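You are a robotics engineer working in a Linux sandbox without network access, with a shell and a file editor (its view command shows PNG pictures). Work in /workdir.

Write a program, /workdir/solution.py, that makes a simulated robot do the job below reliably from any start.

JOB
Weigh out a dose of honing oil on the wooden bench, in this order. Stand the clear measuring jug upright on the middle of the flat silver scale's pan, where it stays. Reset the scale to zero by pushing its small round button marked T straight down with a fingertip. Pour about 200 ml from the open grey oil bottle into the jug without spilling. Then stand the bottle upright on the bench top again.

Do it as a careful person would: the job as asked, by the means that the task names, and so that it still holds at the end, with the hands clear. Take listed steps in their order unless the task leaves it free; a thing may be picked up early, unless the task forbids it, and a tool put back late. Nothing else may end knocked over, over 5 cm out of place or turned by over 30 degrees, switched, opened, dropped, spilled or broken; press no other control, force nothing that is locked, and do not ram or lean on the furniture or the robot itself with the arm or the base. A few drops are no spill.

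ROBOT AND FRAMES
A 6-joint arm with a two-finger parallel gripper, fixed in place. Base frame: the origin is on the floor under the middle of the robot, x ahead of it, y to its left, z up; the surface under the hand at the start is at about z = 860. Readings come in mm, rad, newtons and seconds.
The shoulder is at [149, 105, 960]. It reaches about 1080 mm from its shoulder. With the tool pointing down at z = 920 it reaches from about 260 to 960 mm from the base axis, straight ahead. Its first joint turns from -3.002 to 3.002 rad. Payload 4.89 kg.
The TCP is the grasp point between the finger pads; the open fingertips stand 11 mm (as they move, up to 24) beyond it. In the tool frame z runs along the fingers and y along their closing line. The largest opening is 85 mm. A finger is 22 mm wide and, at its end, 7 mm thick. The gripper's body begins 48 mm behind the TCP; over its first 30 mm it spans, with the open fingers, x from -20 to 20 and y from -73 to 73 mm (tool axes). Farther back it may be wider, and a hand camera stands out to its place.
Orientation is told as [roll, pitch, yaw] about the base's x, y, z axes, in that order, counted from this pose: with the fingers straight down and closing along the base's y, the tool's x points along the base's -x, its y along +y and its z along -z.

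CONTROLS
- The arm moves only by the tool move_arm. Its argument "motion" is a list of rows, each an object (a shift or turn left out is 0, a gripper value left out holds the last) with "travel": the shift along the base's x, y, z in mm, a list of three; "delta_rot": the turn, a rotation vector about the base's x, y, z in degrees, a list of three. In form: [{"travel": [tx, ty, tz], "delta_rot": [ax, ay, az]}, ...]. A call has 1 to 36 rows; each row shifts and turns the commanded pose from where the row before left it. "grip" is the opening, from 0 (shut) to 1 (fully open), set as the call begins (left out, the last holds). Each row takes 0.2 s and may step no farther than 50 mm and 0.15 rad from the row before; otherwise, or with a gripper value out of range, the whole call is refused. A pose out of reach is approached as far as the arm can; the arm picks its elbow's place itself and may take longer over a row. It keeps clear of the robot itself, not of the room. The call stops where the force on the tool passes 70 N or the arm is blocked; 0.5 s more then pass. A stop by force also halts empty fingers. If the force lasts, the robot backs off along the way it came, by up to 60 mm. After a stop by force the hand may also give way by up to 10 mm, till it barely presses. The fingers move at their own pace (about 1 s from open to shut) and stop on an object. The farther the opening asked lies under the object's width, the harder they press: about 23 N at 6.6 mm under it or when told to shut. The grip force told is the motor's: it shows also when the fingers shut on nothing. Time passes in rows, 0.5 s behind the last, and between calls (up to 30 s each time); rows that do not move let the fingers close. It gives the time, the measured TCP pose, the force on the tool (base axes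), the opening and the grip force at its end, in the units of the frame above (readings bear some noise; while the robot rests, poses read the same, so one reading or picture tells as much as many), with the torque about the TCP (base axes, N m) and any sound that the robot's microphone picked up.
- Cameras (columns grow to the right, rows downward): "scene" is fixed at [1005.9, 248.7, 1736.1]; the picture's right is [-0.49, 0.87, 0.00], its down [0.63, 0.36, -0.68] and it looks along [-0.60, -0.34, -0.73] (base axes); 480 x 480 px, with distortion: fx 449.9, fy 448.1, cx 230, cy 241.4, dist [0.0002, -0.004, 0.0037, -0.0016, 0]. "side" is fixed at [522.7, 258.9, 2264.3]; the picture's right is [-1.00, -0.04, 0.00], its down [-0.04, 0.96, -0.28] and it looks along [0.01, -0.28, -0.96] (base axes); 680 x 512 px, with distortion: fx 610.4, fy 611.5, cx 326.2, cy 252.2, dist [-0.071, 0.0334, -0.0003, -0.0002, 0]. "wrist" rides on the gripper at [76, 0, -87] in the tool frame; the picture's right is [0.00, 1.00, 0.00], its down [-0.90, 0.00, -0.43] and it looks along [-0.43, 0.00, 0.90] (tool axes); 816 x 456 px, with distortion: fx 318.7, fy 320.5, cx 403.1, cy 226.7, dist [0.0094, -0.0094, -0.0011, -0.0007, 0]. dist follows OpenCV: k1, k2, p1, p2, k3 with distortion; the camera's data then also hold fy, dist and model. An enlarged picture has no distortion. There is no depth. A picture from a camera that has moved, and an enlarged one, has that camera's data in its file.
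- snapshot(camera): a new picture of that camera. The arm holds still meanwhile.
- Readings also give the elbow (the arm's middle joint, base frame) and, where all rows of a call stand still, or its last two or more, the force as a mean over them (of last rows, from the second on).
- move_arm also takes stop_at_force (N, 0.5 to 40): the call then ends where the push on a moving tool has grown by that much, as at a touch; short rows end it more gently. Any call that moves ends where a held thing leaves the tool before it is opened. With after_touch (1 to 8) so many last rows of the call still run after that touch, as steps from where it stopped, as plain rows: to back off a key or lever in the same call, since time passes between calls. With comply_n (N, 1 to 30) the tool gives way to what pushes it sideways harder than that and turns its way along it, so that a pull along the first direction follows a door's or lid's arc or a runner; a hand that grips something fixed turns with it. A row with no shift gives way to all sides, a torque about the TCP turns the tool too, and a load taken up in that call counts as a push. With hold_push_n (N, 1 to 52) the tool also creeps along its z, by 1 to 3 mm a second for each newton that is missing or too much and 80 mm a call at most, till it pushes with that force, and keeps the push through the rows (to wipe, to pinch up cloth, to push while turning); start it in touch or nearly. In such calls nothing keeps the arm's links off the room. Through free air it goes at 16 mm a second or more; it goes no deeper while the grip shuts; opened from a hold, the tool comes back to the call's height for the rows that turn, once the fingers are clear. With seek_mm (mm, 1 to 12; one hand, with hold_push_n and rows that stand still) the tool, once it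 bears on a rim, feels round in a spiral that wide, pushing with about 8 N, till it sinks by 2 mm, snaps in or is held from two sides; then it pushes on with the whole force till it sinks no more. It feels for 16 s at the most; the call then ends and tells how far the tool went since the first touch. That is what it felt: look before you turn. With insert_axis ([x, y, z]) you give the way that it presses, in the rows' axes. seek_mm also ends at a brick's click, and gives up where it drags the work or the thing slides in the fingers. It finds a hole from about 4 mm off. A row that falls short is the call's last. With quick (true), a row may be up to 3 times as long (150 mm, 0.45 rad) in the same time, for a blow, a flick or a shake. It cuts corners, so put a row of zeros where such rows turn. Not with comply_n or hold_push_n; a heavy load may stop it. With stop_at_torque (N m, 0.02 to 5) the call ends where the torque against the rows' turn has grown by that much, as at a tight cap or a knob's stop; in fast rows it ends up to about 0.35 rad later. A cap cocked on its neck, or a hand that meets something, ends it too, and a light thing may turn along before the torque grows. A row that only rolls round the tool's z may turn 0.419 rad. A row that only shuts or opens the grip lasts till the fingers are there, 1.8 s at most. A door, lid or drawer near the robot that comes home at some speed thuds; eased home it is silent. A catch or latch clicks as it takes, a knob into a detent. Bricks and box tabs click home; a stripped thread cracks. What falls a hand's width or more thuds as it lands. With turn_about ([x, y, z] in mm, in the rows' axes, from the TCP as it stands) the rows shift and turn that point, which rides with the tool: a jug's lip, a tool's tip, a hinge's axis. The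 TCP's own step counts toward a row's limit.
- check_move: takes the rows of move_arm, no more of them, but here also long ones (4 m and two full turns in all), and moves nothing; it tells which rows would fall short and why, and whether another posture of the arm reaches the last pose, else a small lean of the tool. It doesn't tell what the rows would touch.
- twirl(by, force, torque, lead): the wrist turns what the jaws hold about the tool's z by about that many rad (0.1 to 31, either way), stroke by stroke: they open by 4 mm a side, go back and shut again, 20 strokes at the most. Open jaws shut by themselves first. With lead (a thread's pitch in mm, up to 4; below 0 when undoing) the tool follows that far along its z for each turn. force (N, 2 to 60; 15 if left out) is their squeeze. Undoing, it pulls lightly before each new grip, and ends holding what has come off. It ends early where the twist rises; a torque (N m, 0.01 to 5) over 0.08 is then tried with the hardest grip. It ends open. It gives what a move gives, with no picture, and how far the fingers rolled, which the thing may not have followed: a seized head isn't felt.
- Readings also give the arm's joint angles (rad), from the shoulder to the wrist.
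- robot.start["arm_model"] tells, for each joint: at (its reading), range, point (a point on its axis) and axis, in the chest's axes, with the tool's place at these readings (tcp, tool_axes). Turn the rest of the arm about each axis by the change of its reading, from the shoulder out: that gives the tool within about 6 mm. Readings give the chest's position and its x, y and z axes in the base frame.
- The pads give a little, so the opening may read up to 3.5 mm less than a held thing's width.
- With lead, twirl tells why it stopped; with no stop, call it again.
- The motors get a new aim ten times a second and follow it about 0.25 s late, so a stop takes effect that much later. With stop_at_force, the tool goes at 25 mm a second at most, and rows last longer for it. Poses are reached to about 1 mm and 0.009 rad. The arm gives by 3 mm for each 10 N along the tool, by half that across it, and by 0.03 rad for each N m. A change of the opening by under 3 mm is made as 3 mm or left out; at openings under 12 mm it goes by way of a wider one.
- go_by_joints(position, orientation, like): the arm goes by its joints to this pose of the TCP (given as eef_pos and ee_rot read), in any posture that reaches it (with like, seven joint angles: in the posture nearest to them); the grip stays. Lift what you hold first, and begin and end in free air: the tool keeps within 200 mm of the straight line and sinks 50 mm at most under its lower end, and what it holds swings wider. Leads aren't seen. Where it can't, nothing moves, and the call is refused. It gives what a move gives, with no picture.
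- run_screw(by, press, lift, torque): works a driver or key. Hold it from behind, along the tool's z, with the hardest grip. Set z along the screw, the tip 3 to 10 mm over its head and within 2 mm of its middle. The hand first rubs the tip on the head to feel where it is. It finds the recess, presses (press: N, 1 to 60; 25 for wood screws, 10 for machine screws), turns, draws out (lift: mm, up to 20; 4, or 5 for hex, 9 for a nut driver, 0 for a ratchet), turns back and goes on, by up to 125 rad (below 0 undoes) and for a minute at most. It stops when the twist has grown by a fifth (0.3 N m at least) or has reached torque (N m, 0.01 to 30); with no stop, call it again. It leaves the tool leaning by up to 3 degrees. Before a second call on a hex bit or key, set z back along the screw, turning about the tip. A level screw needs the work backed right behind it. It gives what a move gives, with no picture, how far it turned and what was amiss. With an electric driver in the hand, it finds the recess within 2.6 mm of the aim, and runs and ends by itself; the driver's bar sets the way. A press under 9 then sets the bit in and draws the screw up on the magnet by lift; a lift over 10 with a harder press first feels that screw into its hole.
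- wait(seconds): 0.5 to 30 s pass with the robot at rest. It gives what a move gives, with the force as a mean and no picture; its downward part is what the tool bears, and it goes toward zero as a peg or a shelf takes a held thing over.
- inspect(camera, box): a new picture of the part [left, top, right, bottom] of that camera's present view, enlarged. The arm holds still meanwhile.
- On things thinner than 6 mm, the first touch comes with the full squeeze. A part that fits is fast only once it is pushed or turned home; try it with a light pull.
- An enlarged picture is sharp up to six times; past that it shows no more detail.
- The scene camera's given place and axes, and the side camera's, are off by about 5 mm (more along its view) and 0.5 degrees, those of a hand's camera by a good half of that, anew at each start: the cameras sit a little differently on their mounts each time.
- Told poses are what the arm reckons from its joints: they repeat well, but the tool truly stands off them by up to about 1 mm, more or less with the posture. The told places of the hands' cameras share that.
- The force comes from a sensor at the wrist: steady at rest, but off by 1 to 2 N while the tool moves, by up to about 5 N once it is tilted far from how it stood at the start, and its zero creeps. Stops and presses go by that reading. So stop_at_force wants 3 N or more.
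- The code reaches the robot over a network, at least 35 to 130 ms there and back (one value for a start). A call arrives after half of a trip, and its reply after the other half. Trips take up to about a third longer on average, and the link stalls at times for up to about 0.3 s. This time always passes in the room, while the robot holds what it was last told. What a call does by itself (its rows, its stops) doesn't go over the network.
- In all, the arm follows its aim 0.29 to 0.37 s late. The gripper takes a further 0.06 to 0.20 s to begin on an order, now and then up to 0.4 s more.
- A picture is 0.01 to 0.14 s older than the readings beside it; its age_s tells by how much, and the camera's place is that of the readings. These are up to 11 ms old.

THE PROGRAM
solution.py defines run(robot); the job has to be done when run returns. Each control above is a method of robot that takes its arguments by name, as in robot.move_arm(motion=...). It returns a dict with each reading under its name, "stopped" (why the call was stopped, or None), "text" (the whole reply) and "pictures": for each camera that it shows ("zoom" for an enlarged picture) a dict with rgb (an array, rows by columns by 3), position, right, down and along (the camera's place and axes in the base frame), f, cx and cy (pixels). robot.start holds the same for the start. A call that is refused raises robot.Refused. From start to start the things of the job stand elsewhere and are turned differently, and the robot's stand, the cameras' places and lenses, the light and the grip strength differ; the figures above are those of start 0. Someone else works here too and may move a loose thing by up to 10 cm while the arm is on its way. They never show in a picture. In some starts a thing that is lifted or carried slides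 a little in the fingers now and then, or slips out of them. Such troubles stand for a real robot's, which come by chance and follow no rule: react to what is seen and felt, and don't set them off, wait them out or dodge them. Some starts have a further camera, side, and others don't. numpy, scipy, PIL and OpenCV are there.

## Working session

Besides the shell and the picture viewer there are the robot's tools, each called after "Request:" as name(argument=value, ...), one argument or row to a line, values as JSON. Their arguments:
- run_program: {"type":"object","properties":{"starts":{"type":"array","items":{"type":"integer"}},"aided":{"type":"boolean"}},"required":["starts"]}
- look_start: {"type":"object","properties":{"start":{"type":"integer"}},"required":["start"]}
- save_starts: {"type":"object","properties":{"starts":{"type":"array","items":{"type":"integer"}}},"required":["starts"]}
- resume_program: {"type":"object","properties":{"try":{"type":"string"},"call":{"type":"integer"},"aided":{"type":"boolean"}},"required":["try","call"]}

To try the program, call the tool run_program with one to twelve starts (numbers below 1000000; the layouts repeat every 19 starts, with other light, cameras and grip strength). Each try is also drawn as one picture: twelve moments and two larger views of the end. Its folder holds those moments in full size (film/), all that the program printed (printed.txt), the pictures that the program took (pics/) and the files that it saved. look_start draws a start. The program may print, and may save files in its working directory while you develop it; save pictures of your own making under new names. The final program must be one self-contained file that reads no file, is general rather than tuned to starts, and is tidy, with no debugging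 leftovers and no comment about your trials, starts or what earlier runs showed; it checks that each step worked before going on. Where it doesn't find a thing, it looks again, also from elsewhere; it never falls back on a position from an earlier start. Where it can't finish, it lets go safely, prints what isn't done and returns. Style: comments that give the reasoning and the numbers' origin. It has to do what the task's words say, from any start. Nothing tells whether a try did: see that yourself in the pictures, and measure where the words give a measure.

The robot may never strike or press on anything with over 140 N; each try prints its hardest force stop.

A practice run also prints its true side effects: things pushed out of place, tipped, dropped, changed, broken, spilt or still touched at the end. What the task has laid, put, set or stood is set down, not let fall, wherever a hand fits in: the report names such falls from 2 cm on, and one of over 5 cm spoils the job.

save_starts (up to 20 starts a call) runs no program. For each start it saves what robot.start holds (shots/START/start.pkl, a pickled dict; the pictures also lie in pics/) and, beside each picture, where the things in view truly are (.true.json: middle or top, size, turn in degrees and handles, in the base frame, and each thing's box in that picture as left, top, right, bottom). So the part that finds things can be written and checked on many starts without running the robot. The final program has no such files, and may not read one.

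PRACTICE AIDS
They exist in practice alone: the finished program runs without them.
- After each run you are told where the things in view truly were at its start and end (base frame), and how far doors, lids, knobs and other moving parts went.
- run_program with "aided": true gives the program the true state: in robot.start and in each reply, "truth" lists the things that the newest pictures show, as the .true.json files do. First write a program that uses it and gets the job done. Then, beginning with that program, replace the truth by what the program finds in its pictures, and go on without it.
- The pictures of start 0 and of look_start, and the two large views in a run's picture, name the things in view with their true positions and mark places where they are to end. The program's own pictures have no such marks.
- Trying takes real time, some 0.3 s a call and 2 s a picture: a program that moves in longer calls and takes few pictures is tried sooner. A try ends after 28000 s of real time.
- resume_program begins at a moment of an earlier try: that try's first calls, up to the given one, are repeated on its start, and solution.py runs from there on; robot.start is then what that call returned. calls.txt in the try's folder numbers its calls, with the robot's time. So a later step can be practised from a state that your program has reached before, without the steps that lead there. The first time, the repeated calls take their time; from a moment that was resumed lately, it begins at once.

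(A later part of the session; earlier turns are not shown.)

```bash
cd /workdir && cat src/e_plan.py src/f_job.py
```

```text
# ------------------------------------------------------------------------------------------------
# Planning: grasps, routes for carried things, and the pour
# ------------------------------------------------------------------------------------------------
# Things are carried low, so that one that slips from the fingers lands on its foot.
CARRY = 24.0
# Outlines from above; z is how far that part's underside lies above the foot.
JUG_PRINT = np.vstack([circle(JUG_RIM, count=24), circle(30.0, count=8),
                       [[x, y, 29.0] for x in (75, JUG_HANDLE) for y in (-10, 10)]])
BOTTLE_PRINT = evenly(bottle_ring(100.0), 28) * [1, 1, 0]
JUG_SKIN = np.vstack([RIM_LINE[::2]] + [circle(JUG_FOOT + z / 18, z, 18) for z in (30, 60, 90, 120)]
                     + [[[x, 0, z] for x in (80, JUG_HANDLE) for z in (40, 90, 135)]])

# The neck is taken from above, across the bottle's thin side, at its very top.
NECK_GRASPS = [frame(turn_z(yaw) @ DOWNWARD, (LIP - 7) * UP) for yaw in (0, 180)]
# To pour, the body is taken from its narrow side, the fingers sloping down by 20 degrees so that
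# the wrist clears the bench. With the camera on top, it sees the bottle's mouth and the display.
SIDE_GRASP = frame(turn_y(-70) @ turn_z(180) @ DOWNWARD, [-20.0, 0.0, 130.0])
STAND_OFF = 85.0               # back along the fingers, till their tips are well clear of the body

# The bottle tips toward a corner, this far from its heading: only so does the camera see the
# display past it.
CORNER = -43.0
FIRST_TILT, LAST_TILT = 55.0, 96.0     # at 55 degrees, only a bottle over 93 % full would run
LIP_BEFORE_AXIS = 15.0         # the oil falls almost straight down, a little forward
RIM_CLEARANCE = 20.0           # covers the errors of sight and a small slide in the fingers


def rim_grasp(around, yaw):
    """The tool in the jug's frame, pinching the wall `around` degrees from the handle, 20 mm under
    the rim. It leans with the wall, which widens by 8.5 mm over the jug's height."""
    axes = turn(toward(around + 90), 3.35) @ turn_z(around + yaw) @ DOWNWARD
    return frame(axes, (JUG_RIM - 1.5) * toward(around) + (JUG_HEIGHT - 20) * UP)


def backed_off(tool, distance):
    return shifted(tool, -distance * tool[:3, 2])


class Ground:
    """What lies on the bench, as distances to each kind of thing, for planning routes."""

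    def __init__(self, chart, free, scale, bottle, tall):
        """`free` is where wood was seen. `tall` is the outline of what can't be passed over."""
        self.chart = chart
        plate = self.distance(self.filled(placed(PLATE_LINE, scale, 0)))
        own = self.distance(self.filled(placed(BOTTLE_PRINT, bottle, 0)))
        beyond = np.cumsum(free, axis=1) == 0          # before the bench's front edge
        unknown = ~free & ~beyond & (plate > 10) & (own > 10)
        # Stains and scratches are specks; things are not.
        unknown = cv2.morphologyEx(np.uint8(unknown), cv2.MORPH_OPEN, np.ones((6, 6), np.uint8))
        self.edge = self.distance(beyond)
        self.layers = [(plate, PAN - BENCH), (self.distance(unknown), CLUTTER),
                       (self.distance(self.filled(tall)) - 15, np.inf)]

    def filled(self, outline):
        cells = np.int32(np.rint((outline[:, :2] - self.chart.corner) / Chart.STEP))
        mask = np.zeros(self.chart.points.shape[:2], np.uint8)
        return cv2.fillConvexPoly(mask, cv2.convexHull(cells), 1)

    @staticmethod
    def distance(mask):
        return cv2.distanceTransform(np.uint8(mask == 0), cv2.DIST_L2, 5) * Chart.STEP

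    def room(self, outline, poses):
        """How far a thing that stands at these poses is from all else, and from the edge."""
        nearest = np.min([self.edge] + [distance for distance, _ in self.layers], axis=0)
        return self.chart.read(nearest, placed(outline, poses, 0)).min(-1)

    def routes(self, outline, start, goal, lift):
        """Ways to carry a thing, as (cost, its frames), cheapest first: straight or by one corner,
        turning early, late or all along. It rides `lift` above whatever lies under it."""
        line = (goal - start) * [1, 1, 0]
        across = toward(bearing(line) + 90)
        corners = [start + line / 2] + [start + share * line + offset * across
                                        for share in (0.1, 0.5, 0.9)
                                        for offset in (-200, -130, -80, -40, 40, 80, 130, 200)]
        shares = np.linspace(0, 1, 25)
        found = []
        for corner, turning in itertools.product(corners, ((0, 1), (0, 0.4), (0.3, 0.7), (0.6, 1))):
            marks = np.array([0, apart(start, corner), apart(start, corner) + apart(corner, goal)])
            poses = np.stack([np.interp(shares * marks[2], marks, [start[k], corner[k], goal[k]])
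                              for k in (0, 1)] + [np.interp(shares, turning, (start[2], goal[2]))], -1)
            steps = np.r_[0, np.linalg.norm(np.diff(poses, axis=0), axis=1)]    # a degree as a mm
            way = np.cumsum(steps)
            points = placed(outline, poses, 0)
            # The thing fits where it stands, so the margin begins at nothing there.
            margin = np.minimum(10.0, 0.3 * way)[:, None]
            under = np.max([np.where(self.chart.read(distance, points) < margin,
                                     height - outline[:, 2], 0)
                            for distance, height in self.layers], axis=(0, 2))
            if np.isfinite(under).all():
                overhang = (self.chart.read(self.edge, points) < 5).mean(-1)
                ramps = under - 0.6 * np.maximum(abs(way - way[:, None]) - steps.max(), 0)
                heights = BENCH + lift + ramps.max(1)
                cost = steps @ (1 + under / 8 + 12 * overhang) + 3 * under.max()
                found.append((cost, poses, heights))
        for cost, poses, heights in sorted(found, key=lambda route: route[0]):
            yield cost, [standing(pose, z) for pose, z in zip(poses, heights)]


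class Pour:
    """The bottle's frames as it tips toward `direction`, its lip over the jug."""

    def __init__(self, jug, direction):
        self.jug, self.direction = jug, direction
        self.lip = MOUTH_RADIUS * toward(CORNER) + LIP * UP
        self.tilts = np.linspace(FIRST_TILT, LAST_TILT, 9)
        self.heights = [self.least_height(tilt) for tilt in self.tilts]

    def attitude(self, tilt, direction):
        return turn_z(direction) @ turn_y(tilt) @ turn_z(-CORNER)

    def lip_over_jug(self, tilt, height):
        axes = self.attitude(tilt, self.direction)
        lip = at(self.jug, PAN + JUG_HEIGHT + height) - LIP_BEFORE_AXIS * toward(self.direction)
        return frame(axes, lip - axes @ self.lip)

    def least_height(self, tilt):
        """How high over the rim the lip has to be for the bottle's shoulder to clear the jug."""
        bottle = self.lip_over_jug(tilt, 0.0)
        skin = BOTTLE_SKIN @ bottle[:3, :3].T + bottle[:3, 3]
        level = cdist(skin[:, :2], placed(RIM_LINE, self.jug, 0)[:, :2]).min(1)
        near = level < RIM_CLEARANCE
        needed = np.sqrt(RIM_CLEARANCE ** 2 - level[near] ** 2) + PAN + JUG_HEIGHT - skin[near, 2]
        return max(needed.max(), 30.0)

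    def at_tilt(self, tilt):
        return self.lip_over_jug(tilt, np.interp(tilt, self.tilts, self.heights))

    def foot(self, heading):
        """The upright pose from which it rises: right under where its foot will be."""
        return self.at_tilt(FIRST_TILT)[:3, 3] * [1, 1, 0] + heading * UP

    def rise(self, upright):
        """From the upright frame at that place up to the first tilt."""
        end = self.at_tilt(FIRST_TILT)[:3, 3]
        swing = wrap(bearing(upright[:3, 0]) + CORNER - self.direction)
        return [frame(self.attitude(share * FIRST_TILT, self.direction + (1 - share) * swing),
                      upright[:3, 3] + share * (end - upright[:3, 3]))
                for share in np.linspace(0, 1, 12)[1:]]


# ------------------------------------------------------------------------------------------------
# The job
# ------------------------------------------------------------------------------------------------
# Sweeps of the survey, as (x, z, yaw) of the hand and its places along y. The later ones, from
# elsewhere, are for what the first doesn't show.
SWEEPS = [((480, 1300, 0), (-420, -130, 160)),
          ((580, 1260, 0), (280, 20, -260, -500)),
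          ((430, 1260, -40), (-520, -260, 20, 280))]
# For a close look at each thing: the height to aim at, the camera's distance, the radius to
# enlarge, and the least evidence of a true fit (midway between true fits and the best false ones).
LOOKS = {'scale': (PAN, 420.0, 150.0, 0.30),
         'jug': (BENCH + JUG_HEIGHT, 280.0, 125.0, 0.15),
         'bottle': (BENCH + 170.0, 310.0, 110.0, 0.29)}


class Sight:
    """Finds the three things with the hand camera, and keeps a chart of the bare bench."""

    def __init__(self, robot, arm):
        self.robot, self.arm = robot, arm
        self.lens = robot.start['pictures']['wrist']
        self.mount = np.linalg.inv(arm.tool) @ camera_frame(self.lens)
        self.offset = np.zeros(3)        # the error of the camera's mount, in the tool's axes
        self.chart = Chart(250.0, 1050.0, -820.0, 600.0)
        self.free = np.zeros(self.chart.points.shape[:2], bool)
        self.wood = None
        self.views = []                  # those of the latest survey
        self.poses = {}

    def view(self, picture):
        return View(picture, self.arm.tool[:3, :3] @ self.offset)

    def wide(self):
        view = self.view(self.robot.snapshot(camera='wrist')['pictures']['wrist'])
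        if self.wood is not None:
            self.free |= is_wood(self.chart.flatten(view, BENCH), self.wood)
        return view

    def enlarged(self, target, radius, name='wrist'):
        """An enlarged view of the ball round the target; None if that isn't in the picture."""
        picture = self.robot.start['pictures'][name]
        camera = Camera(picture, self.arm.tool @ self.mount if name == 'wrist'
                        else camera_frame(picture))
        corners = camera.pixel(target + circle(radius))
        size = picture['rgb'].shape[1::-1]
        low, high = np.clip(corners.min(0), 0, size), np.clip(corners.max(0), 0, size)
        if (high - low).min() < 12:
            return None
        zoom = self.robot.inspect(camera=name, box=[int(v) for v in (*low, *high)])['pictures']['zoom']
        return self.view(zoom) if name == 'wrist' else View(zoom)

    def survey(self, sweep):
        (x, z, yaw), places = SWEEPS[sweep]
        if abs(self.arm.tool[1, 3] - places[-1]) < abs(self.arm.tool[1, 3] - places[0]):
            places = places[::-1]
        self.views = []
        for y in places:
            self.arm.travel(frame(turn_z(yaw) @ DOWNWARD, [x, y, z]), grip=1.0)
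            self.views.append(self.wide())
        if self.wood is None:
            self.wood = wood_colour(self.views)
            for view in self.views:
                self.free |= is_wood(self.chart.flatten(view, BENCH), self.wood)

    def fit(self, name, view, guess):
        if name == 'scale':
            return fit_scale(view, guess)
        if name == 'bottle':
            return fit_bottle(view, guess)
        return fit_jug(view, guess, self.level(guess))

    def level(self, pose):
        """The height of what a thing at this place stands on."""
        scale = self.poses['scale']
        x, y, _ = (at(pose, 0) - at(scale, 0)) @ turn_z(scale[2])
        return PAN if PLATE_FRONT < x < PLATE_BACK and abs(y) < PLATE_SIDE else BENCH

    def search(self, name, views, chart):
        """(pose, evidence) of all that might be the thing in these views, the likeliest first."""
        finder = dict(scale=scale_candidates, jug=jug_candidates, bottle=bottle_candidates)[name]
        spots = finder(views, chart, self.wood)
        if name == 'jug':        # being clear, it shows the wood that it stands on
            spots = [spot for spot in spots if self.level(spot) == PAN
                     or self.chart.read(self.free, spot + circle(35.0)).mean() > 0.6]
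        fits = [max((self.fit(name, view, spot) for view in views), key=lambda fit: fit[1])
                for spot in spots]
        return sorted(fits, key=lambda fit: -fit[1])

    def look_at(self, name, guess, yaws=(0, -40, 40)):
        """Looks from above at the guess, and follows the thing if it stands a little way off.
        Gives its pose, or None if it isn't there."""
        height, distance, radius, enough = LOOKS[name]
        for _ in range(3):
            middle = at(guess, height) - (25 * toward(guess[2]) if name == 'scale' else 0)
            tool = next(viewpoints(middle, distance, yaws), None)
            if tool is None:
                return None
            self.arm.travel(tool, grip=1.0)
            wide = self.wide()
            pose, evidence = self.fit(name, self.enlarged(middle, radius), guess)
            if evidence > enough:
                return pose
            fits = self.search(name, [wide], Chart.around(guess, 260.0))
            if not fits or fits[0][1] < 0.7 * enough or apart(fits[0][0], guess) < 5:
                return None
            guess = fits[0][0]
        return None

    def locate(self, name):
        """The thing's present pose: where it was last seen, else where a survey suggests."""
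        pose = self.look_at(name, self.poses[name]) if name in self.poses else None
        for sweep in range(len(SWEEPS)):
            if pose is None:
                if sweep or name in self.poses or not self.views:
                    self.survey(sweep)
                guesses = self.search(name, self.views, self.chart)[:2]
                looks = (self.look_at(name, guess) for guess, _ in guesses)
                pose = next((found for found in looks if found is not None), None)
        if pose is None:
            raise Failed(f'the {name} is not to be seen standing on the bench')
        self.poses[name] = pose
        return pose

    def calibrate(self):
        """The camera sits some mm off its told place. That error turns with the hand, so it shows
        as the difference between two looks at the scale from opposite sides."""
        first, first_axes = self.locate('scale'), self.arm.tool[:3, :3]
        second = self.look_at('scale', first, yaws=(-160, -130, -100))
        if second is not None and apart(first, second) < 20:
            lever = (self.arm.tool[:3, :3] - first_axes)[:2, :2]
            self.offset[:2] = np.linalg.solve(lever, (first - second)[:2])
            self.poses['scale'] = first + first_axes @ self.offset * [1, 1, 0]

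    def jug_is_at(self, pose):
        """A last check from right above the rim: someone may have moved the jug meanwhile."""
        found, evidence = self.fit('jug', self.wide(), pose)
        print('jug_is_at', found - pose, evidence)
        return evidence > 0.11 and apart(found, pose) < 9

    def bottle_is_at(self, pose):
        """The same for the bottle, of which little but the mouth is in view from so near."""
        found, evidence = fit_mouth(self.wide(), pose)
        print('bottle_is_at', found - pose, evidence)
        return evidence > 0.18 and apart(found, pose) < 10


class Job:
    def __init__(self, robot):
        self.robot = robot
        self.arm = Arm(robot)
        self.sight = Sight(robot, self.arm)
        self.poses = self.sight.poses

    # ---- What is in the way ----

    def skin(self, name):
        pose = self.poses[name]
        if name == 'bottle':
            return placed(BOTTLE_SKIN[::7], pose, BENCH)
        return placed(JUG_SKIN, pose, self.sight.level(pose))

    def ground(self, obstacle):
        return Ground(self.sight.chart, self.sight.free, self.poses['scale'], self.poses['bottle'],
                      self.skin(obstacle))

    def lower(self, clearance, force):
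        """Lowers a load until what is under it takes that force. The force is watched all the
        way, as the load may have slid down in the fingers. True if it touched."""
        if self.arm.shift(-(clearance - 7) * UP, step=4.0, stop_at_force=force):
            self.arm.shift(-22 * UP, step=2.0, stop_at_force=force)
        return self.arm.reading['stopped'] is not None

    # ---- The jug ----

    def plan_jug(self):
        """The grasp and the route to the middle of the pan. There the handle points to a far
        corner, so that neither it nor the spout is in the way of the button or of the bottle."""
        jug, scale = self.poses['jug'], self.poses['scale']
        ground, bottle = self.ground('bottle'), self.skin('bottle')
        foot = standing(jug, self.sight.level(jug))
        options = []
        for handle, dislike in ((-45, 0), (-60, 20), (-30, 20), (75, 300)):
            swing = wrap(scale[2] + handle - jug[2])
            for total in (swing, swing - 360 * np.sign(swing)):
                goal = np.array([scale[0], scale[1], jug[2] + total])
                routes = itertools.islice(ground.routes(JUG_PRINT, jug, goal, CARRY), 0, 12, 3)
                options += [(cost + dislike, route) for cost, route in routes]
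        for _, route in sorted(options, key=lambda option: option[0]):
            end = standing([scale[0], scale[1], bearing(route[-1][:3, 0])], PAN)
            # A quarter turn from the handle, the wall is clear of both handle and spout.
            for around, yaw in itertools.product((-90, 90, -70, 70, -110, 110), (90, -90)):
                grasp = rim_grasp(around, -yaw * np.sign(around))
                path = [shifted(foot, CRUISE * UP - (foot @ grasp)[2, 3] * UP), foot, *route, end,
                        shifted(end, 150 * UP)]
                if feasible([pose @ grasp for pose in path], bottle, margin=20.0, slack=0.05):
                    return grasp, [pose @ grasp for pose in (foot, *route, end)]
        raise Failed('there is no way to carry the jug to the scale')

    def holds_jug(self):
        return 2.0 < self.arm.gap < 9.0           # the wall reads about 5 mm

    def carry_jug(self):
        """One attempt to stand the jug on the pan, from wherever it was last seen."""
        arm = self.arm
        grasp, (pinch, *route, end) = self.plan_jug()
        arm.travel(backed_off(pinch, 55.0), grip=0.5)
        if not self.sight.jug_is_at(self.poses['jug']):
            return
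        if arm.follow([pinch], step=5.0, stop_at_force=5.0):
            arm.grip(0.0)
            if self.holds_jug() and arm.follow(route, step=25.0, swing=7.5) and self.holds_jug():
                self.lower(route[-1][2, 3] - end[2, 3], 3.0)
            below = arm.tool @ np.linalg.inv(grasp)
            self.poses['jug'] = np.array([below[0, 3], below[1, 3], bearing(below[:3, 0])])
        arm.grip(0.5)
        arm.follow([backed_off(arm.tool, 60.0)], step=20.0)

    def place_jug(self):
        for _ in range(7):
            if apart(self.sight.locate('jug'), self.poses['scale']) < 10:
                return
            self.carry_jug()
        raise Failed('the jug does not stand on the middle of the pan')

    # ---- The scale ----

    def press_button(self):
        arm, scale = self.arm, self.poses['scale']
        top = placed(BUTTON, scale, PAN) + SHUT_TIPS * UP
        obstacles = np.vstack([self.skin('jug'), self.skin('bottle')])
        # The hand's narrow side faces the jug, which is only 60 mm from the button.
        facing = bearing(at(scale, 0) - top)
        for offset, yaw in itertools.product((1, 5), (0, -20, 20, -40, 40)):
            touch = frame(turn_z(facing + yaw) @ DOWNWARD, top - offset * toward(facing))
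            if feasible([shifted(touch, 240 * UP), touch], obstacles, margin=6.0):
                break
        else:
            raise Failed('the hand has no room to press the button')
        arm.travel(shifted(touch, 150 * UP), grip=0.0)
        arm.follow([shifted(touch, 45 * UP)], step=20.0)
        if arm.follow([shifted(touch, 6 * UP)], step=5.0, stop_at_force=6.0):
            # The button clicks at about 2 N and bottoms at 4 N.
            rows = [dict(travel=[0, 0, -1.0])] * 14 + [dict(travel=[0, 0, 6.0])] * 2
            arm.reading = self.robot.move_arm(motion=rows, stop_at_force=4.0, after_touch=2)
        arm.follow([shifted(arm.tool, 160 * UP)], step=25.0)

    # ---- The bottle ----

    def plan_pour(self, bottle, ground, spare=0.0):
        """For the bottle standing at that pose: the grasp, the tool's way from there to the first
        tilt, and the pour. None if the arm can't do that. `spare` asks for room for errors."""
        jug, obstacle = self.poses['jug'], self.skin('jug')
        limits = dict(margin=15.0 + 10 * spare, slack=0.08 * spare)
        grasp = standing(bottle, BENCH) @ SIDE_GRASP
        ready = backed_off(grasp, STAND_OFF)
        if not feasible([grasp, ready, shifted(ready, (CRUISE - ready[2, 3]) * UP)], obstacle, **limits):
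            return None
        for direction in (-15, -22, -8, -30):
            pour = Pour(jug, self.poses['scale'][2] + direction)
            if not feasible([pour.at_tilt(tilt) @ SIDE_GRASP for tilt in pour.tilts], obstacle):
                continue
            for heading in (55, 65, 45, 80):
                goal = pour.foot(bottle[2] + wrap(heading - bottle[2]))
                for _, route in itertools.islice(ground.routes(BOTTLE_PRINT, bottle, goal, CARRY), 0, 12, 3):
                    way = [pose @ SIDE_GRASP for pose in route + pour.rise(route[-1])]
                    if feasible([grasp, *way], obstacle, **limits):
                        return grasp, way, pour
        return None

    def plan_turn(self, ground):
        """A free place and a heading from which the bottle can be poured, and the tool's way to
        bring it there by its neck."""
        bottle, obstacle = self.poses['bottle'], self.skin('jug')
        foot = Pour(self.poses['jug'], self.poses['scale'][2] - 15).foot(60.0)
        places = np.array(list(itertools.product(np.arange(-240.0, 241.0, 20.0), np.arange(-300.0, 301.0, 20.0),
                                                 (50.0, 65.0, 80.0, 95.0, 115.0, 135.0)))) + at(bottle, 0)
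        places = places[ground.room(BOTTLE_PRINT, places) > 22]
        # What counts is the whole way that it is carried: there, then to the jug and back.
        costs = (1.5 * np.linalg.norm((places - bottle)[:, :2], axis=1)
                 + np.linalg.norm(places - foot, axis=1))
        for place in places[np.argsort(costs)][:600]:
            if self.plan_pour(place, ground, spare=1.0) is None:
                continue
            goal = at(place, bottle[2] + wrap(place[2] - bottle[2], 180.0))
            for _, route in itertools.islice(ground.routes(BOTTLE_PRINT, bottle, goal, CARRY - 6), 4):
                for grasp in NECK_GRASPS:
                    path = [pose @ grasp for pose in (standing(bottle, BENCH), *route)]
                    if feasible([shifted(path[0], 80 * UP), *path, shifted(path[-1], 60 * UP)],
                                obstacle, slack=0.05):
                        return path, grasp
        raise Failed('there is no place from which the bottle could be poured')

    def turn_bottle(self, ground):
        arm = self.arm
        path, grasp = self.plan_turn(ground)
        arm.travel(backed_off(path[0], 65.0), grip=1.0)
        if not self.sight.bottle_is_at(self.poses['bottle']):
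            return
        if arm.follow(path[:1], step=5.0, stop_at_force=6.0):
            arm.grip(0.0)
            if 28 < arm.gap < 42 and arm.follow(path[1:], step=16.0, swing=5.0):
                self.lower(path[-1][2, 3] - path[0][2, 3], 7.0)
            below = arm.tool @ np.linalg.inv(grasp)
            self.poses['bottle'] = np.array([below[0, 3], below[1, 3], bearing(below[:3, 0])])
        arm.grip(1.0)
        arm.shift(70 * UP, step=20.0)

    def pour_once(self, grasp, way, pour):
        arm = self.arm
        ready = backed_off(grasp, STAND_OFF)
        arm.travel(shifted(ready, 100 * UP), grip=1.0)
        arm.follow([ready], step=25.0)
        if not self.sight.bottle_is_at(self.poses['bottle']):
            return False
        poured = False
        if arm.follow([grasp], step=5.0, stop_at_force=6.0):
            arm.grip(0.0)
            if 50 < arm.gap < 64 and arm.follow(way, step=20.0, swing=5.0):
                self.dose(pour)
                poured = True
                if arm.follow(way[::-1], step=20.0, swing=5.0):
                    self.lower(way[0][2, 3] - grasp[2, 3], 6.0)
            below = arm.tool @ np.linalg.inv(SIDE_GRASP)
            self.poses['bottle'] = np.array([below[0, 3], below[1, 3], bearing(below[:3, 0])])
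        arm.grip(1.0)
        arm.follow([backed_off(arm.tool, STAND_OFF)], step=15.0)
        return poured

    def pour_oil(self):
        for _ in range(8):
            bottle = self.sight.locate('bottle')
            ground = self.ground('jug')
            plans = (self.plan_pour(bottle + flip * UP, ground) for flip in (0, 180))
            plan = next((plan for plan in plans if plan is not None), None)
            if plan is None:
                self.turn_bottle(ground)
            elif self.pour_once(*plan):
                return
        raise Failed('the oil is not poured')

    def run(self):
        self.sight.calibrate()
        self.sight.locate('bottle')
        self.place_jug()
        self.press_button()
        self.sight.locate('scale')
        self.pour_oil()
        self.sight.locate('bottle')
        self.sight.locate('scale')


def run(robot):
    Job(robot).run()
```

```bash
cd /workdir && cat src/b_see.py; cat solution.py dev.py build.py
```

```text
# ------------------------------------------------------------------------------------------------
# Seeing
# ------------------------------------------------------------------------------------------------
LIGHT, WARM, GREEN = range(3)
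# Colours are taken as logarithms, so that a difference is a ratio, whatever the brightness.
# WARM (red against blue) sets wood apart from all grey things, and stains don't change it.
CHANNELS = np.array([[1 / 3, 1 / 3, 1 / 3], [1, 0, -1], [-0.5, 1, -0.5]], np.float32)


class Camera:
    """A camera's lens, from the data of a picture, and its frame (right, down, along, place)."""

    def __init__(self, picture, pose):
        self.picture = picture
        self.eye, self.axes = pose[:3, 3], pose[:3, :3].T

    def pixel(self, points):
        local = (np.asarray(points, float) - self.eye) @ self.axes.T
        depth = np.maximum(local[..., 2], 1e-3)
        x, y = np.clip(local[..., 0] / depth, -2, 2), np.clip(local[..., 1] / depth, -2, 2)
        k1, k2, p1, p2, k3 = self.picture.get('dist', np.zeros(5))
        r2 = x * x + y * y
        k = 1 + r2 * (k1 + r2 * (k2 + r2 * k3))
        x, y = (x * k + 2 * p1 * x * y + p2 * (r2 + 2 * x * x),
                y * k + 2 * p2 * x * y + p1 * (r2 + 2 * y * y))
        f = self.picture['f']
        return np.stack([self.picture['cx'] + f * x,
                         self.picture['cy'] + self.picture.get('fy', f) * y], -1)


def camera_frame(picture):
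    axes = np.array([picture['right'], picture['down'], picture['along']], float).T
    return frame(axes, picture['position'])


class View(Camera):
    """A picture with its camera, whose told place is put right by `correction`."""

    def __init__(self, picture, correction=0.0):
        super().__init__(picture, shifted(camera_frame(picture), correction))
        rgb = cv2.GaussianBlur(np.float32(picture['rgb']), (0, 0), 0.8)
        self.colours = np.log(rgb + 4) @ CHANNELS.T      # the 4 keeps the grain of black small

    def sample(self, points):
        """The colours that show at these points of the room; NaN outside the picture."""
        pixels = np.float32(self.pixel(points))
        table = pixels.reshape(-1, pixels.shape[-2], 2)
        seen = cv2.remap(self.colours, table, None, cv2.INTER_LINEAR, borderValue=(np.nan,) * 3)
        return seen.reshape(pixels.shape[:-1] + (3,))


class Chart:
    """A level grid over the bench, onto which pictures are flattened."""
    STEP = 2.0

    def __init__(self, x0, x1, y0, y1):
        self.corner = np.array([x0, y0])
        x, y = np.meshgrid(np.arange(x0, x1, self.STEP), np.arange(y0, y1, self.STEP))
        self.points = np.stack([x, y, np.zeros_like(x)], -1)

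    @classmethod
    def around(cls, pose, reach):
        return cls(pose[0] - reach, pose[0] + reach, pose[1] - reach, pose[1] + reach)

    def flatten(self, view, z):
        return view.sample(self.points + z * UP)

    def mean_at(self, image, offsets):
        """For every cell, the mean of the image at these offsets from it."""
        cells = np.rint(np.reshape(offsets, (-1, 3))[:, :2] / self.STEP).astype(int)
        half = abs(cells).max()
        kernel = np.zeros((2 * half + 1,) * 2, np.float32)
        np.add.at(kernel, (half + cells[:, 1], half + cells[:, 0]), 1 / len(cells))
        return cv2.filter2D(np.float32(image), -1, kernel, borderType=cv2.BORDER_CONSTANT)

    def read(self, image, points):
        cells = np.rint((np.asarray(points)[..., :2] - self.corner) / self.STEP).astype(int)
        return image[np.clip(cells[..., 1], 0, image.shape[0] - 1),
                     np.clip(cells[..., 0], 0, image.shape[1] - 1)]

    def peaks(self, votes, count, spacing=40.0):
        """The places of the highest votes, best first."""
        votes, found = votes.copy(), []
        for _ in range(count):
            spot = self.points[np.unravel_index(votes.argmax(), votes.shape)]
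            found.append(spot)
            votes[np.linalg.norm(self.points - spot, axis=-1) < spacing] = -np.inf
        return found


def wood_colour(views):
    """The bench fills most of a survey picture, so it is the median of all brownish pixels."""
    colours = np.vstack([view.colours[::4, ::4].reshape(-1, 3) for view in views])
    brown = (colours[:, WARM] > 0.22) & (colours[:, WARM] < 0.9) & (abs(colours[:, GREEN]) < 0.25)
    if brown.mean() < 0.05:
        raise Failed('the wooden bench is not in view')
    return np.median(colours[brown], axis=0)


def warmth(colours, wood):
    """1 on bare wood, 0.6 to 0.9 on wood behind the clear jug, under 0.5 on grey things."""
    return np.nan_to_num(colours[..., WARM] / wood[WARM])


def is_wood(colours, wood):
    """Wood, bare or behind the jug. Red things are too warm, the bottle's brown label too dark."""
    warm = warmth(colours, wood)
    mask = ((warm > 0.58) & (warm < 1.5) & (abs(colours[..., GREEN] - wood[GREEN]) < 0.1)
            & (colours[..., LIGHT] > wood[LIGHT] - 0.55))
    return cv2.morphologyEx(np.uint8(mask), cv2.MORPH_OPEN, np.ones((3, 3), np.uint8)) > 0


def saturate(size, typical):
    """Evidence from 0 to 1, so that no single glint can outvote a whole outline."""
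    size = np.nan_to_num(size)
    return size / (size + typical)


def edge_evidence(view, line, normals, poses, z, gap):
    """How well steps in colour follow a line of a thing, for each of its poses."""
    step = (view.sample(placed(line + gap * normals, poses, z))
            - view.sample(placed(line - gap * normals, poses, z)))
    return saturate(np.linalg.norm(step * [1, 2, 4], axis=-1), 0.3).mean(-1)


def refine(evidence, pose, stages):
    """Grid search round a pose. A stage is (shift, turn, gap); the evidence takes the gap, which
    is the width over which it feels for an edge."""
    for shift, swing, gap in stages:
        ticks = np.linspace(-1, 1, 7)
        steps = np.unique(np.array(list(itertools.product(ticks, repeat=3))) * [shift, shift, swing], axis=0)
        poses = pose + steps
        pose = poses[evidence(poses, gap).argmax()]
    return pose


def rated(evidence, pose):
    """The pose, and by how much it fits better than its neighbours: clutter fits anywhere."""
    neighbours = pose + np.vstack([circle(10.0, count=8), circle(16.0, count=8)])
    return pose, float(evidence(pose, 1.5) - np.median(evidence(neighbours, 1.5)))


def scale_candidates(views, chart, wood):
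    """The scale is the grey patch of its size that has wood all round it."""
    bare = np.any([is_wood(chart.flatten(view, PAN), wood) for view in views], axis=0)
    inside = np.vstack([PLATE_LINE - d * outward(PLATE_LINE) for d in (6, 12, 18)])
    outside = np.vstack([PLATE_LINE + d * outward(PLATE_LINE) for d in (8, 12, 16)])
    middle = np.array([(PLATE_BACK + PLATE_FRONT) / 2, 0, 0])
    headings = np.arange(-90.0, 90.0, 5.0)
    votes = np.array([chart.mean_at(bare, (outside - middle) @ turn_z(h).T)
                      - chart.mean_at(bare, (inside - middle) @ turn_z(h).T) for h in headings])
    found = []
    for spot in chart.peaks(votes.max(0), 2, spacing=100.0):
        heading = chart.read(headings[votes.argmax(0)], spot)
        found += [spot - middle[0] * toward(h) + h * UP for h in (heading, heading + 180)]
    return found


def panel_evidence(view, poses, gap):
    """The dark button and the greenish display, each against the silver right round it."""
    button = BUTTON + circle(BUTTON_RADIUS, count=16)
    dark = (view.sample(placed(button + gap * outward(button), poses, PAN))
            - view.sample(placed(button - gap * outward(button), poses, PAN)))[..., LIGHT]
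    green = (view.sample(placed(DISPLAY_LINE - gap * outward(DISPLAY_LINE), poses, PAN))
             - view.sample(placed(DISPLAY_LINE + gap * outward(DISPLAY_LINE), poses, PAN)))[..., GREEN]
    return (saturate(np.maximum(dark, 0), 0.3).mean(-1)
            + saturate(np.maximum(green, 0), 0.03).mean(-1)) / 2


def fit_scale(view, pose):
    def evidence(poses, gap):
        plate = edge_evidence(view, PLATE_LINE, outward(PLATE_LINE), poses, PAN, gap)
        return (plate + panel_evidence(view, poses, gap)) / 2
    stages = ((12.0, 6.0, 5.0), (6.0, 3.0, 3.0), (2.4, 1.2, 2.0), (0.9, 0.6, 1.5))
    return rated(evidence, refine(evidence, pose, stages))


def jug_candidates(views, chart, wood):
    """Over wood the jug's rim is a thin greyish ring, and its floor a greyish disc."""
    votes = 0
    for view in views:
        warm = np.clip(warmth(chart.flatten(view, BENCH + JUG_HEIGHT), wood), 0.45, 1.1)
        thin = cv2.morphologyEx(np.float32(warm), cv2.MORPH_BLACKHAT, np.ones((5, 5), np.uint8))
        rim = chart.mean_at(np.minimum(thin / 0.15, 1), circle(JUG_RIM, count=180))
        warm = warmth(chart.flatten(view, BENCH), wood)
        floor = chart.mean_at((warm > 0.45) & (warm < 0.9), [circle(r) for r in (15, 25, 35, 42)])
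        votes = votes + rim * (0.3 + floor)
    return chart.peaks(votes, 3)


def line_evidence(view, line, poses, z, gap):
    """Like edge_evidence, for a thin line: it differs from both of its sides in the same sense."""
    inner, middle, outer = (view.sample(placed(line + d * outward(line), poses, z))
                            for d in (-1.5 * gap, 0, 1.5 * gap))
    a, b = middle - inner, middle - outer
    ridge = np.where(a * b > 0, np.minimum(abs(a), abs(b)), 0)
    return saturate(np.linalg.norm(ridge * [1, 2, 0], axis=-1), 0.08).mean(-1)


def fit_jug(view, spot, z):
    """From above: the two circles give the place, spout and handle the heading. z is the foot."""
    floor = circle(JUG_FLOOR, 4.0)
    sides = np.array([[x, y, JUG_HEIGHT - 7] for y in (-10, 10) for x in range(62, 88, 4)], float)

    def round_parts(poses, gap, rim=circle(JUG_RIM, JUG_HEIGHT, 90)):
        return (0.5 * line_evidence(view, rim, poses, z, gap)
                + 0.35 * edge_evidence(view, floor, outward(floor), poses, z, 1.5 * gap))

    def whole(poses, gap):
        handle = edge_evidence(view, sides, np.sign(sides) * [0, 1, 0], poses, z, 1.5 * gap)
        return round_parts(poses, gap, RIM_LINE) + 0.15 * handle

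    pose = refine(round_parts, at(spot, 0.0), ((12.0, 0.0, 3.0), (4.5, 0.0, 2.0), (1.5, 0.0, 1.5)))
    poses = np.array([at(pose, heading) for heading in np.arange(0.0, 360.0, 3.0)])
    return rated(whole, refine(whole, poses[whole(poses, 2.0).argmax()], [(1.5, 3.0, 1.5)]))


def bottle_candidates(views, chart, wood):
    """A place where no view sees wood through an upright column, with a grey top and with bare
    bench round it; all the more so if the dark disc of the mouth shows."""
    core = [circle(r, count=12) for r in (8, 16, 24)]
    solid, grey, mouth = 1.0, [], 0.0
    for view in views:
        layers = [chart.flatten(view, BENCH + z) for z in (20, 60, 100, 140, 170)]
        solid = solid * chart.mean_at(~np.any([is_wood(c, wood) for c in layers], axis=0), core)
        top = layers[-1]
        grey.append(chart.mean_at((abs(warmth(top, wood)) < 0.5) & (abs(top[..., GREEN]) < 0.08)
                                  & (top[..., LIGHT] > wood[LIGHT] - 0.8), core))
        light = chart.flatten(view, BENCH + MOUTH_SEEN)[..., LIGHT] - wood[LIGHT]
        light = np.clip(np.nan_to_num(light, nan=-2), -1.2, -0.5)
        sides = [chart.mean_at(light, [r * toward(a + np.arange(0, 45, 9)) for r in (20, 23)])
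                 for a in range(0, 360, 45)]
        inside = chart.mean_at(light, [circle(r) for r in (3, 7, 10, 13)])
        mouth = mouth + np.maximum(np.sort(sides, axis=0)[1:5].mean(0) - inside, 0) ** 2
    bare = np.any([is_wood(chart.flatten(view, BENCH), wood) for view in views], axis=0)
    clear = chart.mean_at(bare, [circle(r) for r in (70, 80)])
    return (chart.peaks(solid ** 2 * np.max(grey, axis=0) * clear ** 2 * (0.1 + mouth), 2)
            + chart.peaks(solid * clear * mouth, 2))


def bottle_outline(view, pose):
    """The line on the bottle's body, in its own frame, that this view sees as its outline."""
    body = BOTTLE_SKIN[BOTTLE_SKIN[:, 2] < 190]      # the body is convex up to the neck
    hull = cv2.convexHull(np.float32(view.pixel(placed(body, pose, BENCH))), returnPoints=False)
    line = evenly(body[hull.ravel()], 72)
    eye = (view.eye - at(pose, BENCH)) @ turn_z(pose[2])
    normals = np.cross(np.roll(line, -1, 0) - np.roll(line, 1, 0), line - eye)
    return line, normals / np.linalg.norm(normals, axis=1, keepdims=True)


def mouth_evidence(view, poses, gap):
    mouth = circle(MOUTH_RADIUS, MOUTH_SEEN)
    return edge_evidence(view, mouth, outward(mouth), poses, BENCH, gap)


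def fit_mouth(view, spot):
    evidence = functools.partial(mouth_evidence, view)
    return rated(evidence, refine(evidence, spot, ((12.0, 0.0, 4.0), (3.0, 0.0, 2.0))))


def fit_bottle(view, spot):
    """The mouth gives the place, the outline of the body the heading."""
    def evidence_near(pose):
        line, normals = bottle_outline(view, pose)
        return lambda poses, gap: (mouth_evidence(view, poses, gap)
                                   + edge_evidence(view, line, normals, poses, BENCH, gap)) / 2

    mouth, _ = fit_mouth(view, spot)
    poses = [at(mouth, heading) for heading in np.arange(0.0, 180.0, 5.0)]
    pose = max(poses, key=lambda p: evidence_near(p)(p, 4.0))
    for stage in ((4.5, 6.0, 3.0), (1.8, 2.4, 2.0), (0.9, 1.2, 1.5)):
        pose = refine(evidence_near(pose), pose, [stage])
    return rated(evidence_near(pose), pose)


import sys; sys.path.insert(0,'/workdir')
import dev, sol, numpy as np
class J(sol.Job):
    def dose(s,pour):
        D=sol.placed(sol.DISPLAY,s.poses['scale'],sol.PAN)
        s.sight.wide()
        for th in [60,64,67,69]+list(np.arange(70,84.1,1)):
            s.arm.follow([pour.at_tilt(th)@sol.SIDE_GRASP],step=10,swing=1.5); print(th,s.arm.reading['time_s'],np.round(sol.change(s.arm.tool,pour.at_tilt(th)@sol.SIDE_GRASP),1).tolist())
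            s.sight.enlarged(D,50)
            if th in(76,80,82):
                for k in range(4): s.arm.load(); s.sight.enlarged(D,50)
        s.sight.wide()
        s.arm.follow([pour.at_tilt(t)@sol.SIDE_GRASP for t in (78,72,66,60,55)],step=20,swing=4)
def run(robot): dev.run(robot,J)
"""dev wrapper: logs every call, and the truth when aided"""
import sys,time,pickle,traceback; sys.path.insert(0,'/workdir')
import numpy as np, sol
np.set_printoptions(precision=2,suppress=True,linewidth=200)
class Log:
    def __init__(s,r): s.r=r; s.start=r.start; s.Refused=r.Refused; s.T={}; s.n=0; s.data=[]; s.note(r.start); s.last=r.start; s.f=open('log.txt','w')
    def note(s,r):
        t=r.get('truth')
        if t:
            if isinstance(t,dict): t=t.get('things',t)
            s.T.update({x['name']:x for x in t})
    def __getattr__(s,name):
        def f(**k):
            r=getattr(s.r,name)(**k); s.n+=1; s.note(r)
            who='<'.join(x.name for x in traceback.extract_stack()[-2::-1] if x.filename.endswith('sol.py') and x.name not in('run','<genexpr>','<lambda>'))[:60]
            if 'eef_pos' in r:
                s.last=r; ex=''
                R=sol.Rotation.from_euler('xyz',r['ee_rot']).as_matrix()@sol.DOWNWARD
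                for nm in('measuring jug','honing oil bottle'):
                    t=s.T.get(nm)
                    if t and np.linalg.norm(np.array(t['centre'])-r['eef_pos'])<135: ex+=f" {nm[-3:]} {((np.array(t['centre'])-r['eef_pos'])@R).round()} tilt {t.get('tilt')} foot {t.get('foot_top_z',[0])[0]}"
                print(s.n,who,len(k.get('motion',[])),'t',r['time_s'],r['eef_pos'],'F',r.get('mean force',r['wrist_force']),'gap',r['finger_gap'],r['finger_force'],r.get('heard',''),(r['stopped'] or '')[:70],[kk for kk in r if 'reach' in kk] or '',ex,file=s.f,flush=True)
            else:
                print(s.n,who,name,file=s.f,flush=True)
                for p in r['pictures'].values(): s.data.append((who,p,dict(s.T),{a:s.last[a] for a in('eef_pos','ee_rot','time_s')}))
            return r
        return f
def run(robot,cls=None,save=True):
    L=Log(robot); job=(cls or sol.Job)(L); t=time.time()
    fit=job.sight.look_at
    def look_at(name,guess,**k):
        p=fit(name,guess,**k); T=L.T.get(dict(jug='measuring jug',bottle='honing oil bottle',scale='parts scale pan')[name]); e=''
        if T and p is not None:
            c=np.array(T.get('centre') or T['top']); y=T['yaw']
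            if name=='jug': c=c-16*sol.toward(y)
            e=((p-c)[:2],round(sol.wrap(p[2]-y-(90 if name=='scale' else 0),180 if name=='bottle' else 360),1))
        print('   look',name,guess,'->',p,'err',e,file=L.f,flush=True); return p
    job.sight.look_at=look_at
    f0=job.sight.fit
    def fit2(name,view,guess):
        r=f0(name,view,guess)
        if 'dist' not in view.picture: print('   fit',name,r[0],round(r[1],2),file=L.f)
        return r
    job.sight.fit=fit2
    try: job.run()
    finally:
        print('robot time',L.last['time_s'],'calls',L.n,'real',round(time.time()-t),'cpu',round(time.process_time()),'offset',job.sight.offset)
        if save: pickle.dump(L.data,open('pics.pkl','wb'))
import glob,sys
s=''.join(open(f).read() for f in sorted(glob.glob('/workdir/src/*.py'))).rstrip()+'\n'
open('/workdir/sol.py','w').write(s)
if 'final' in sys.argv: open('/workdir/solution.py','w').write(s)
```

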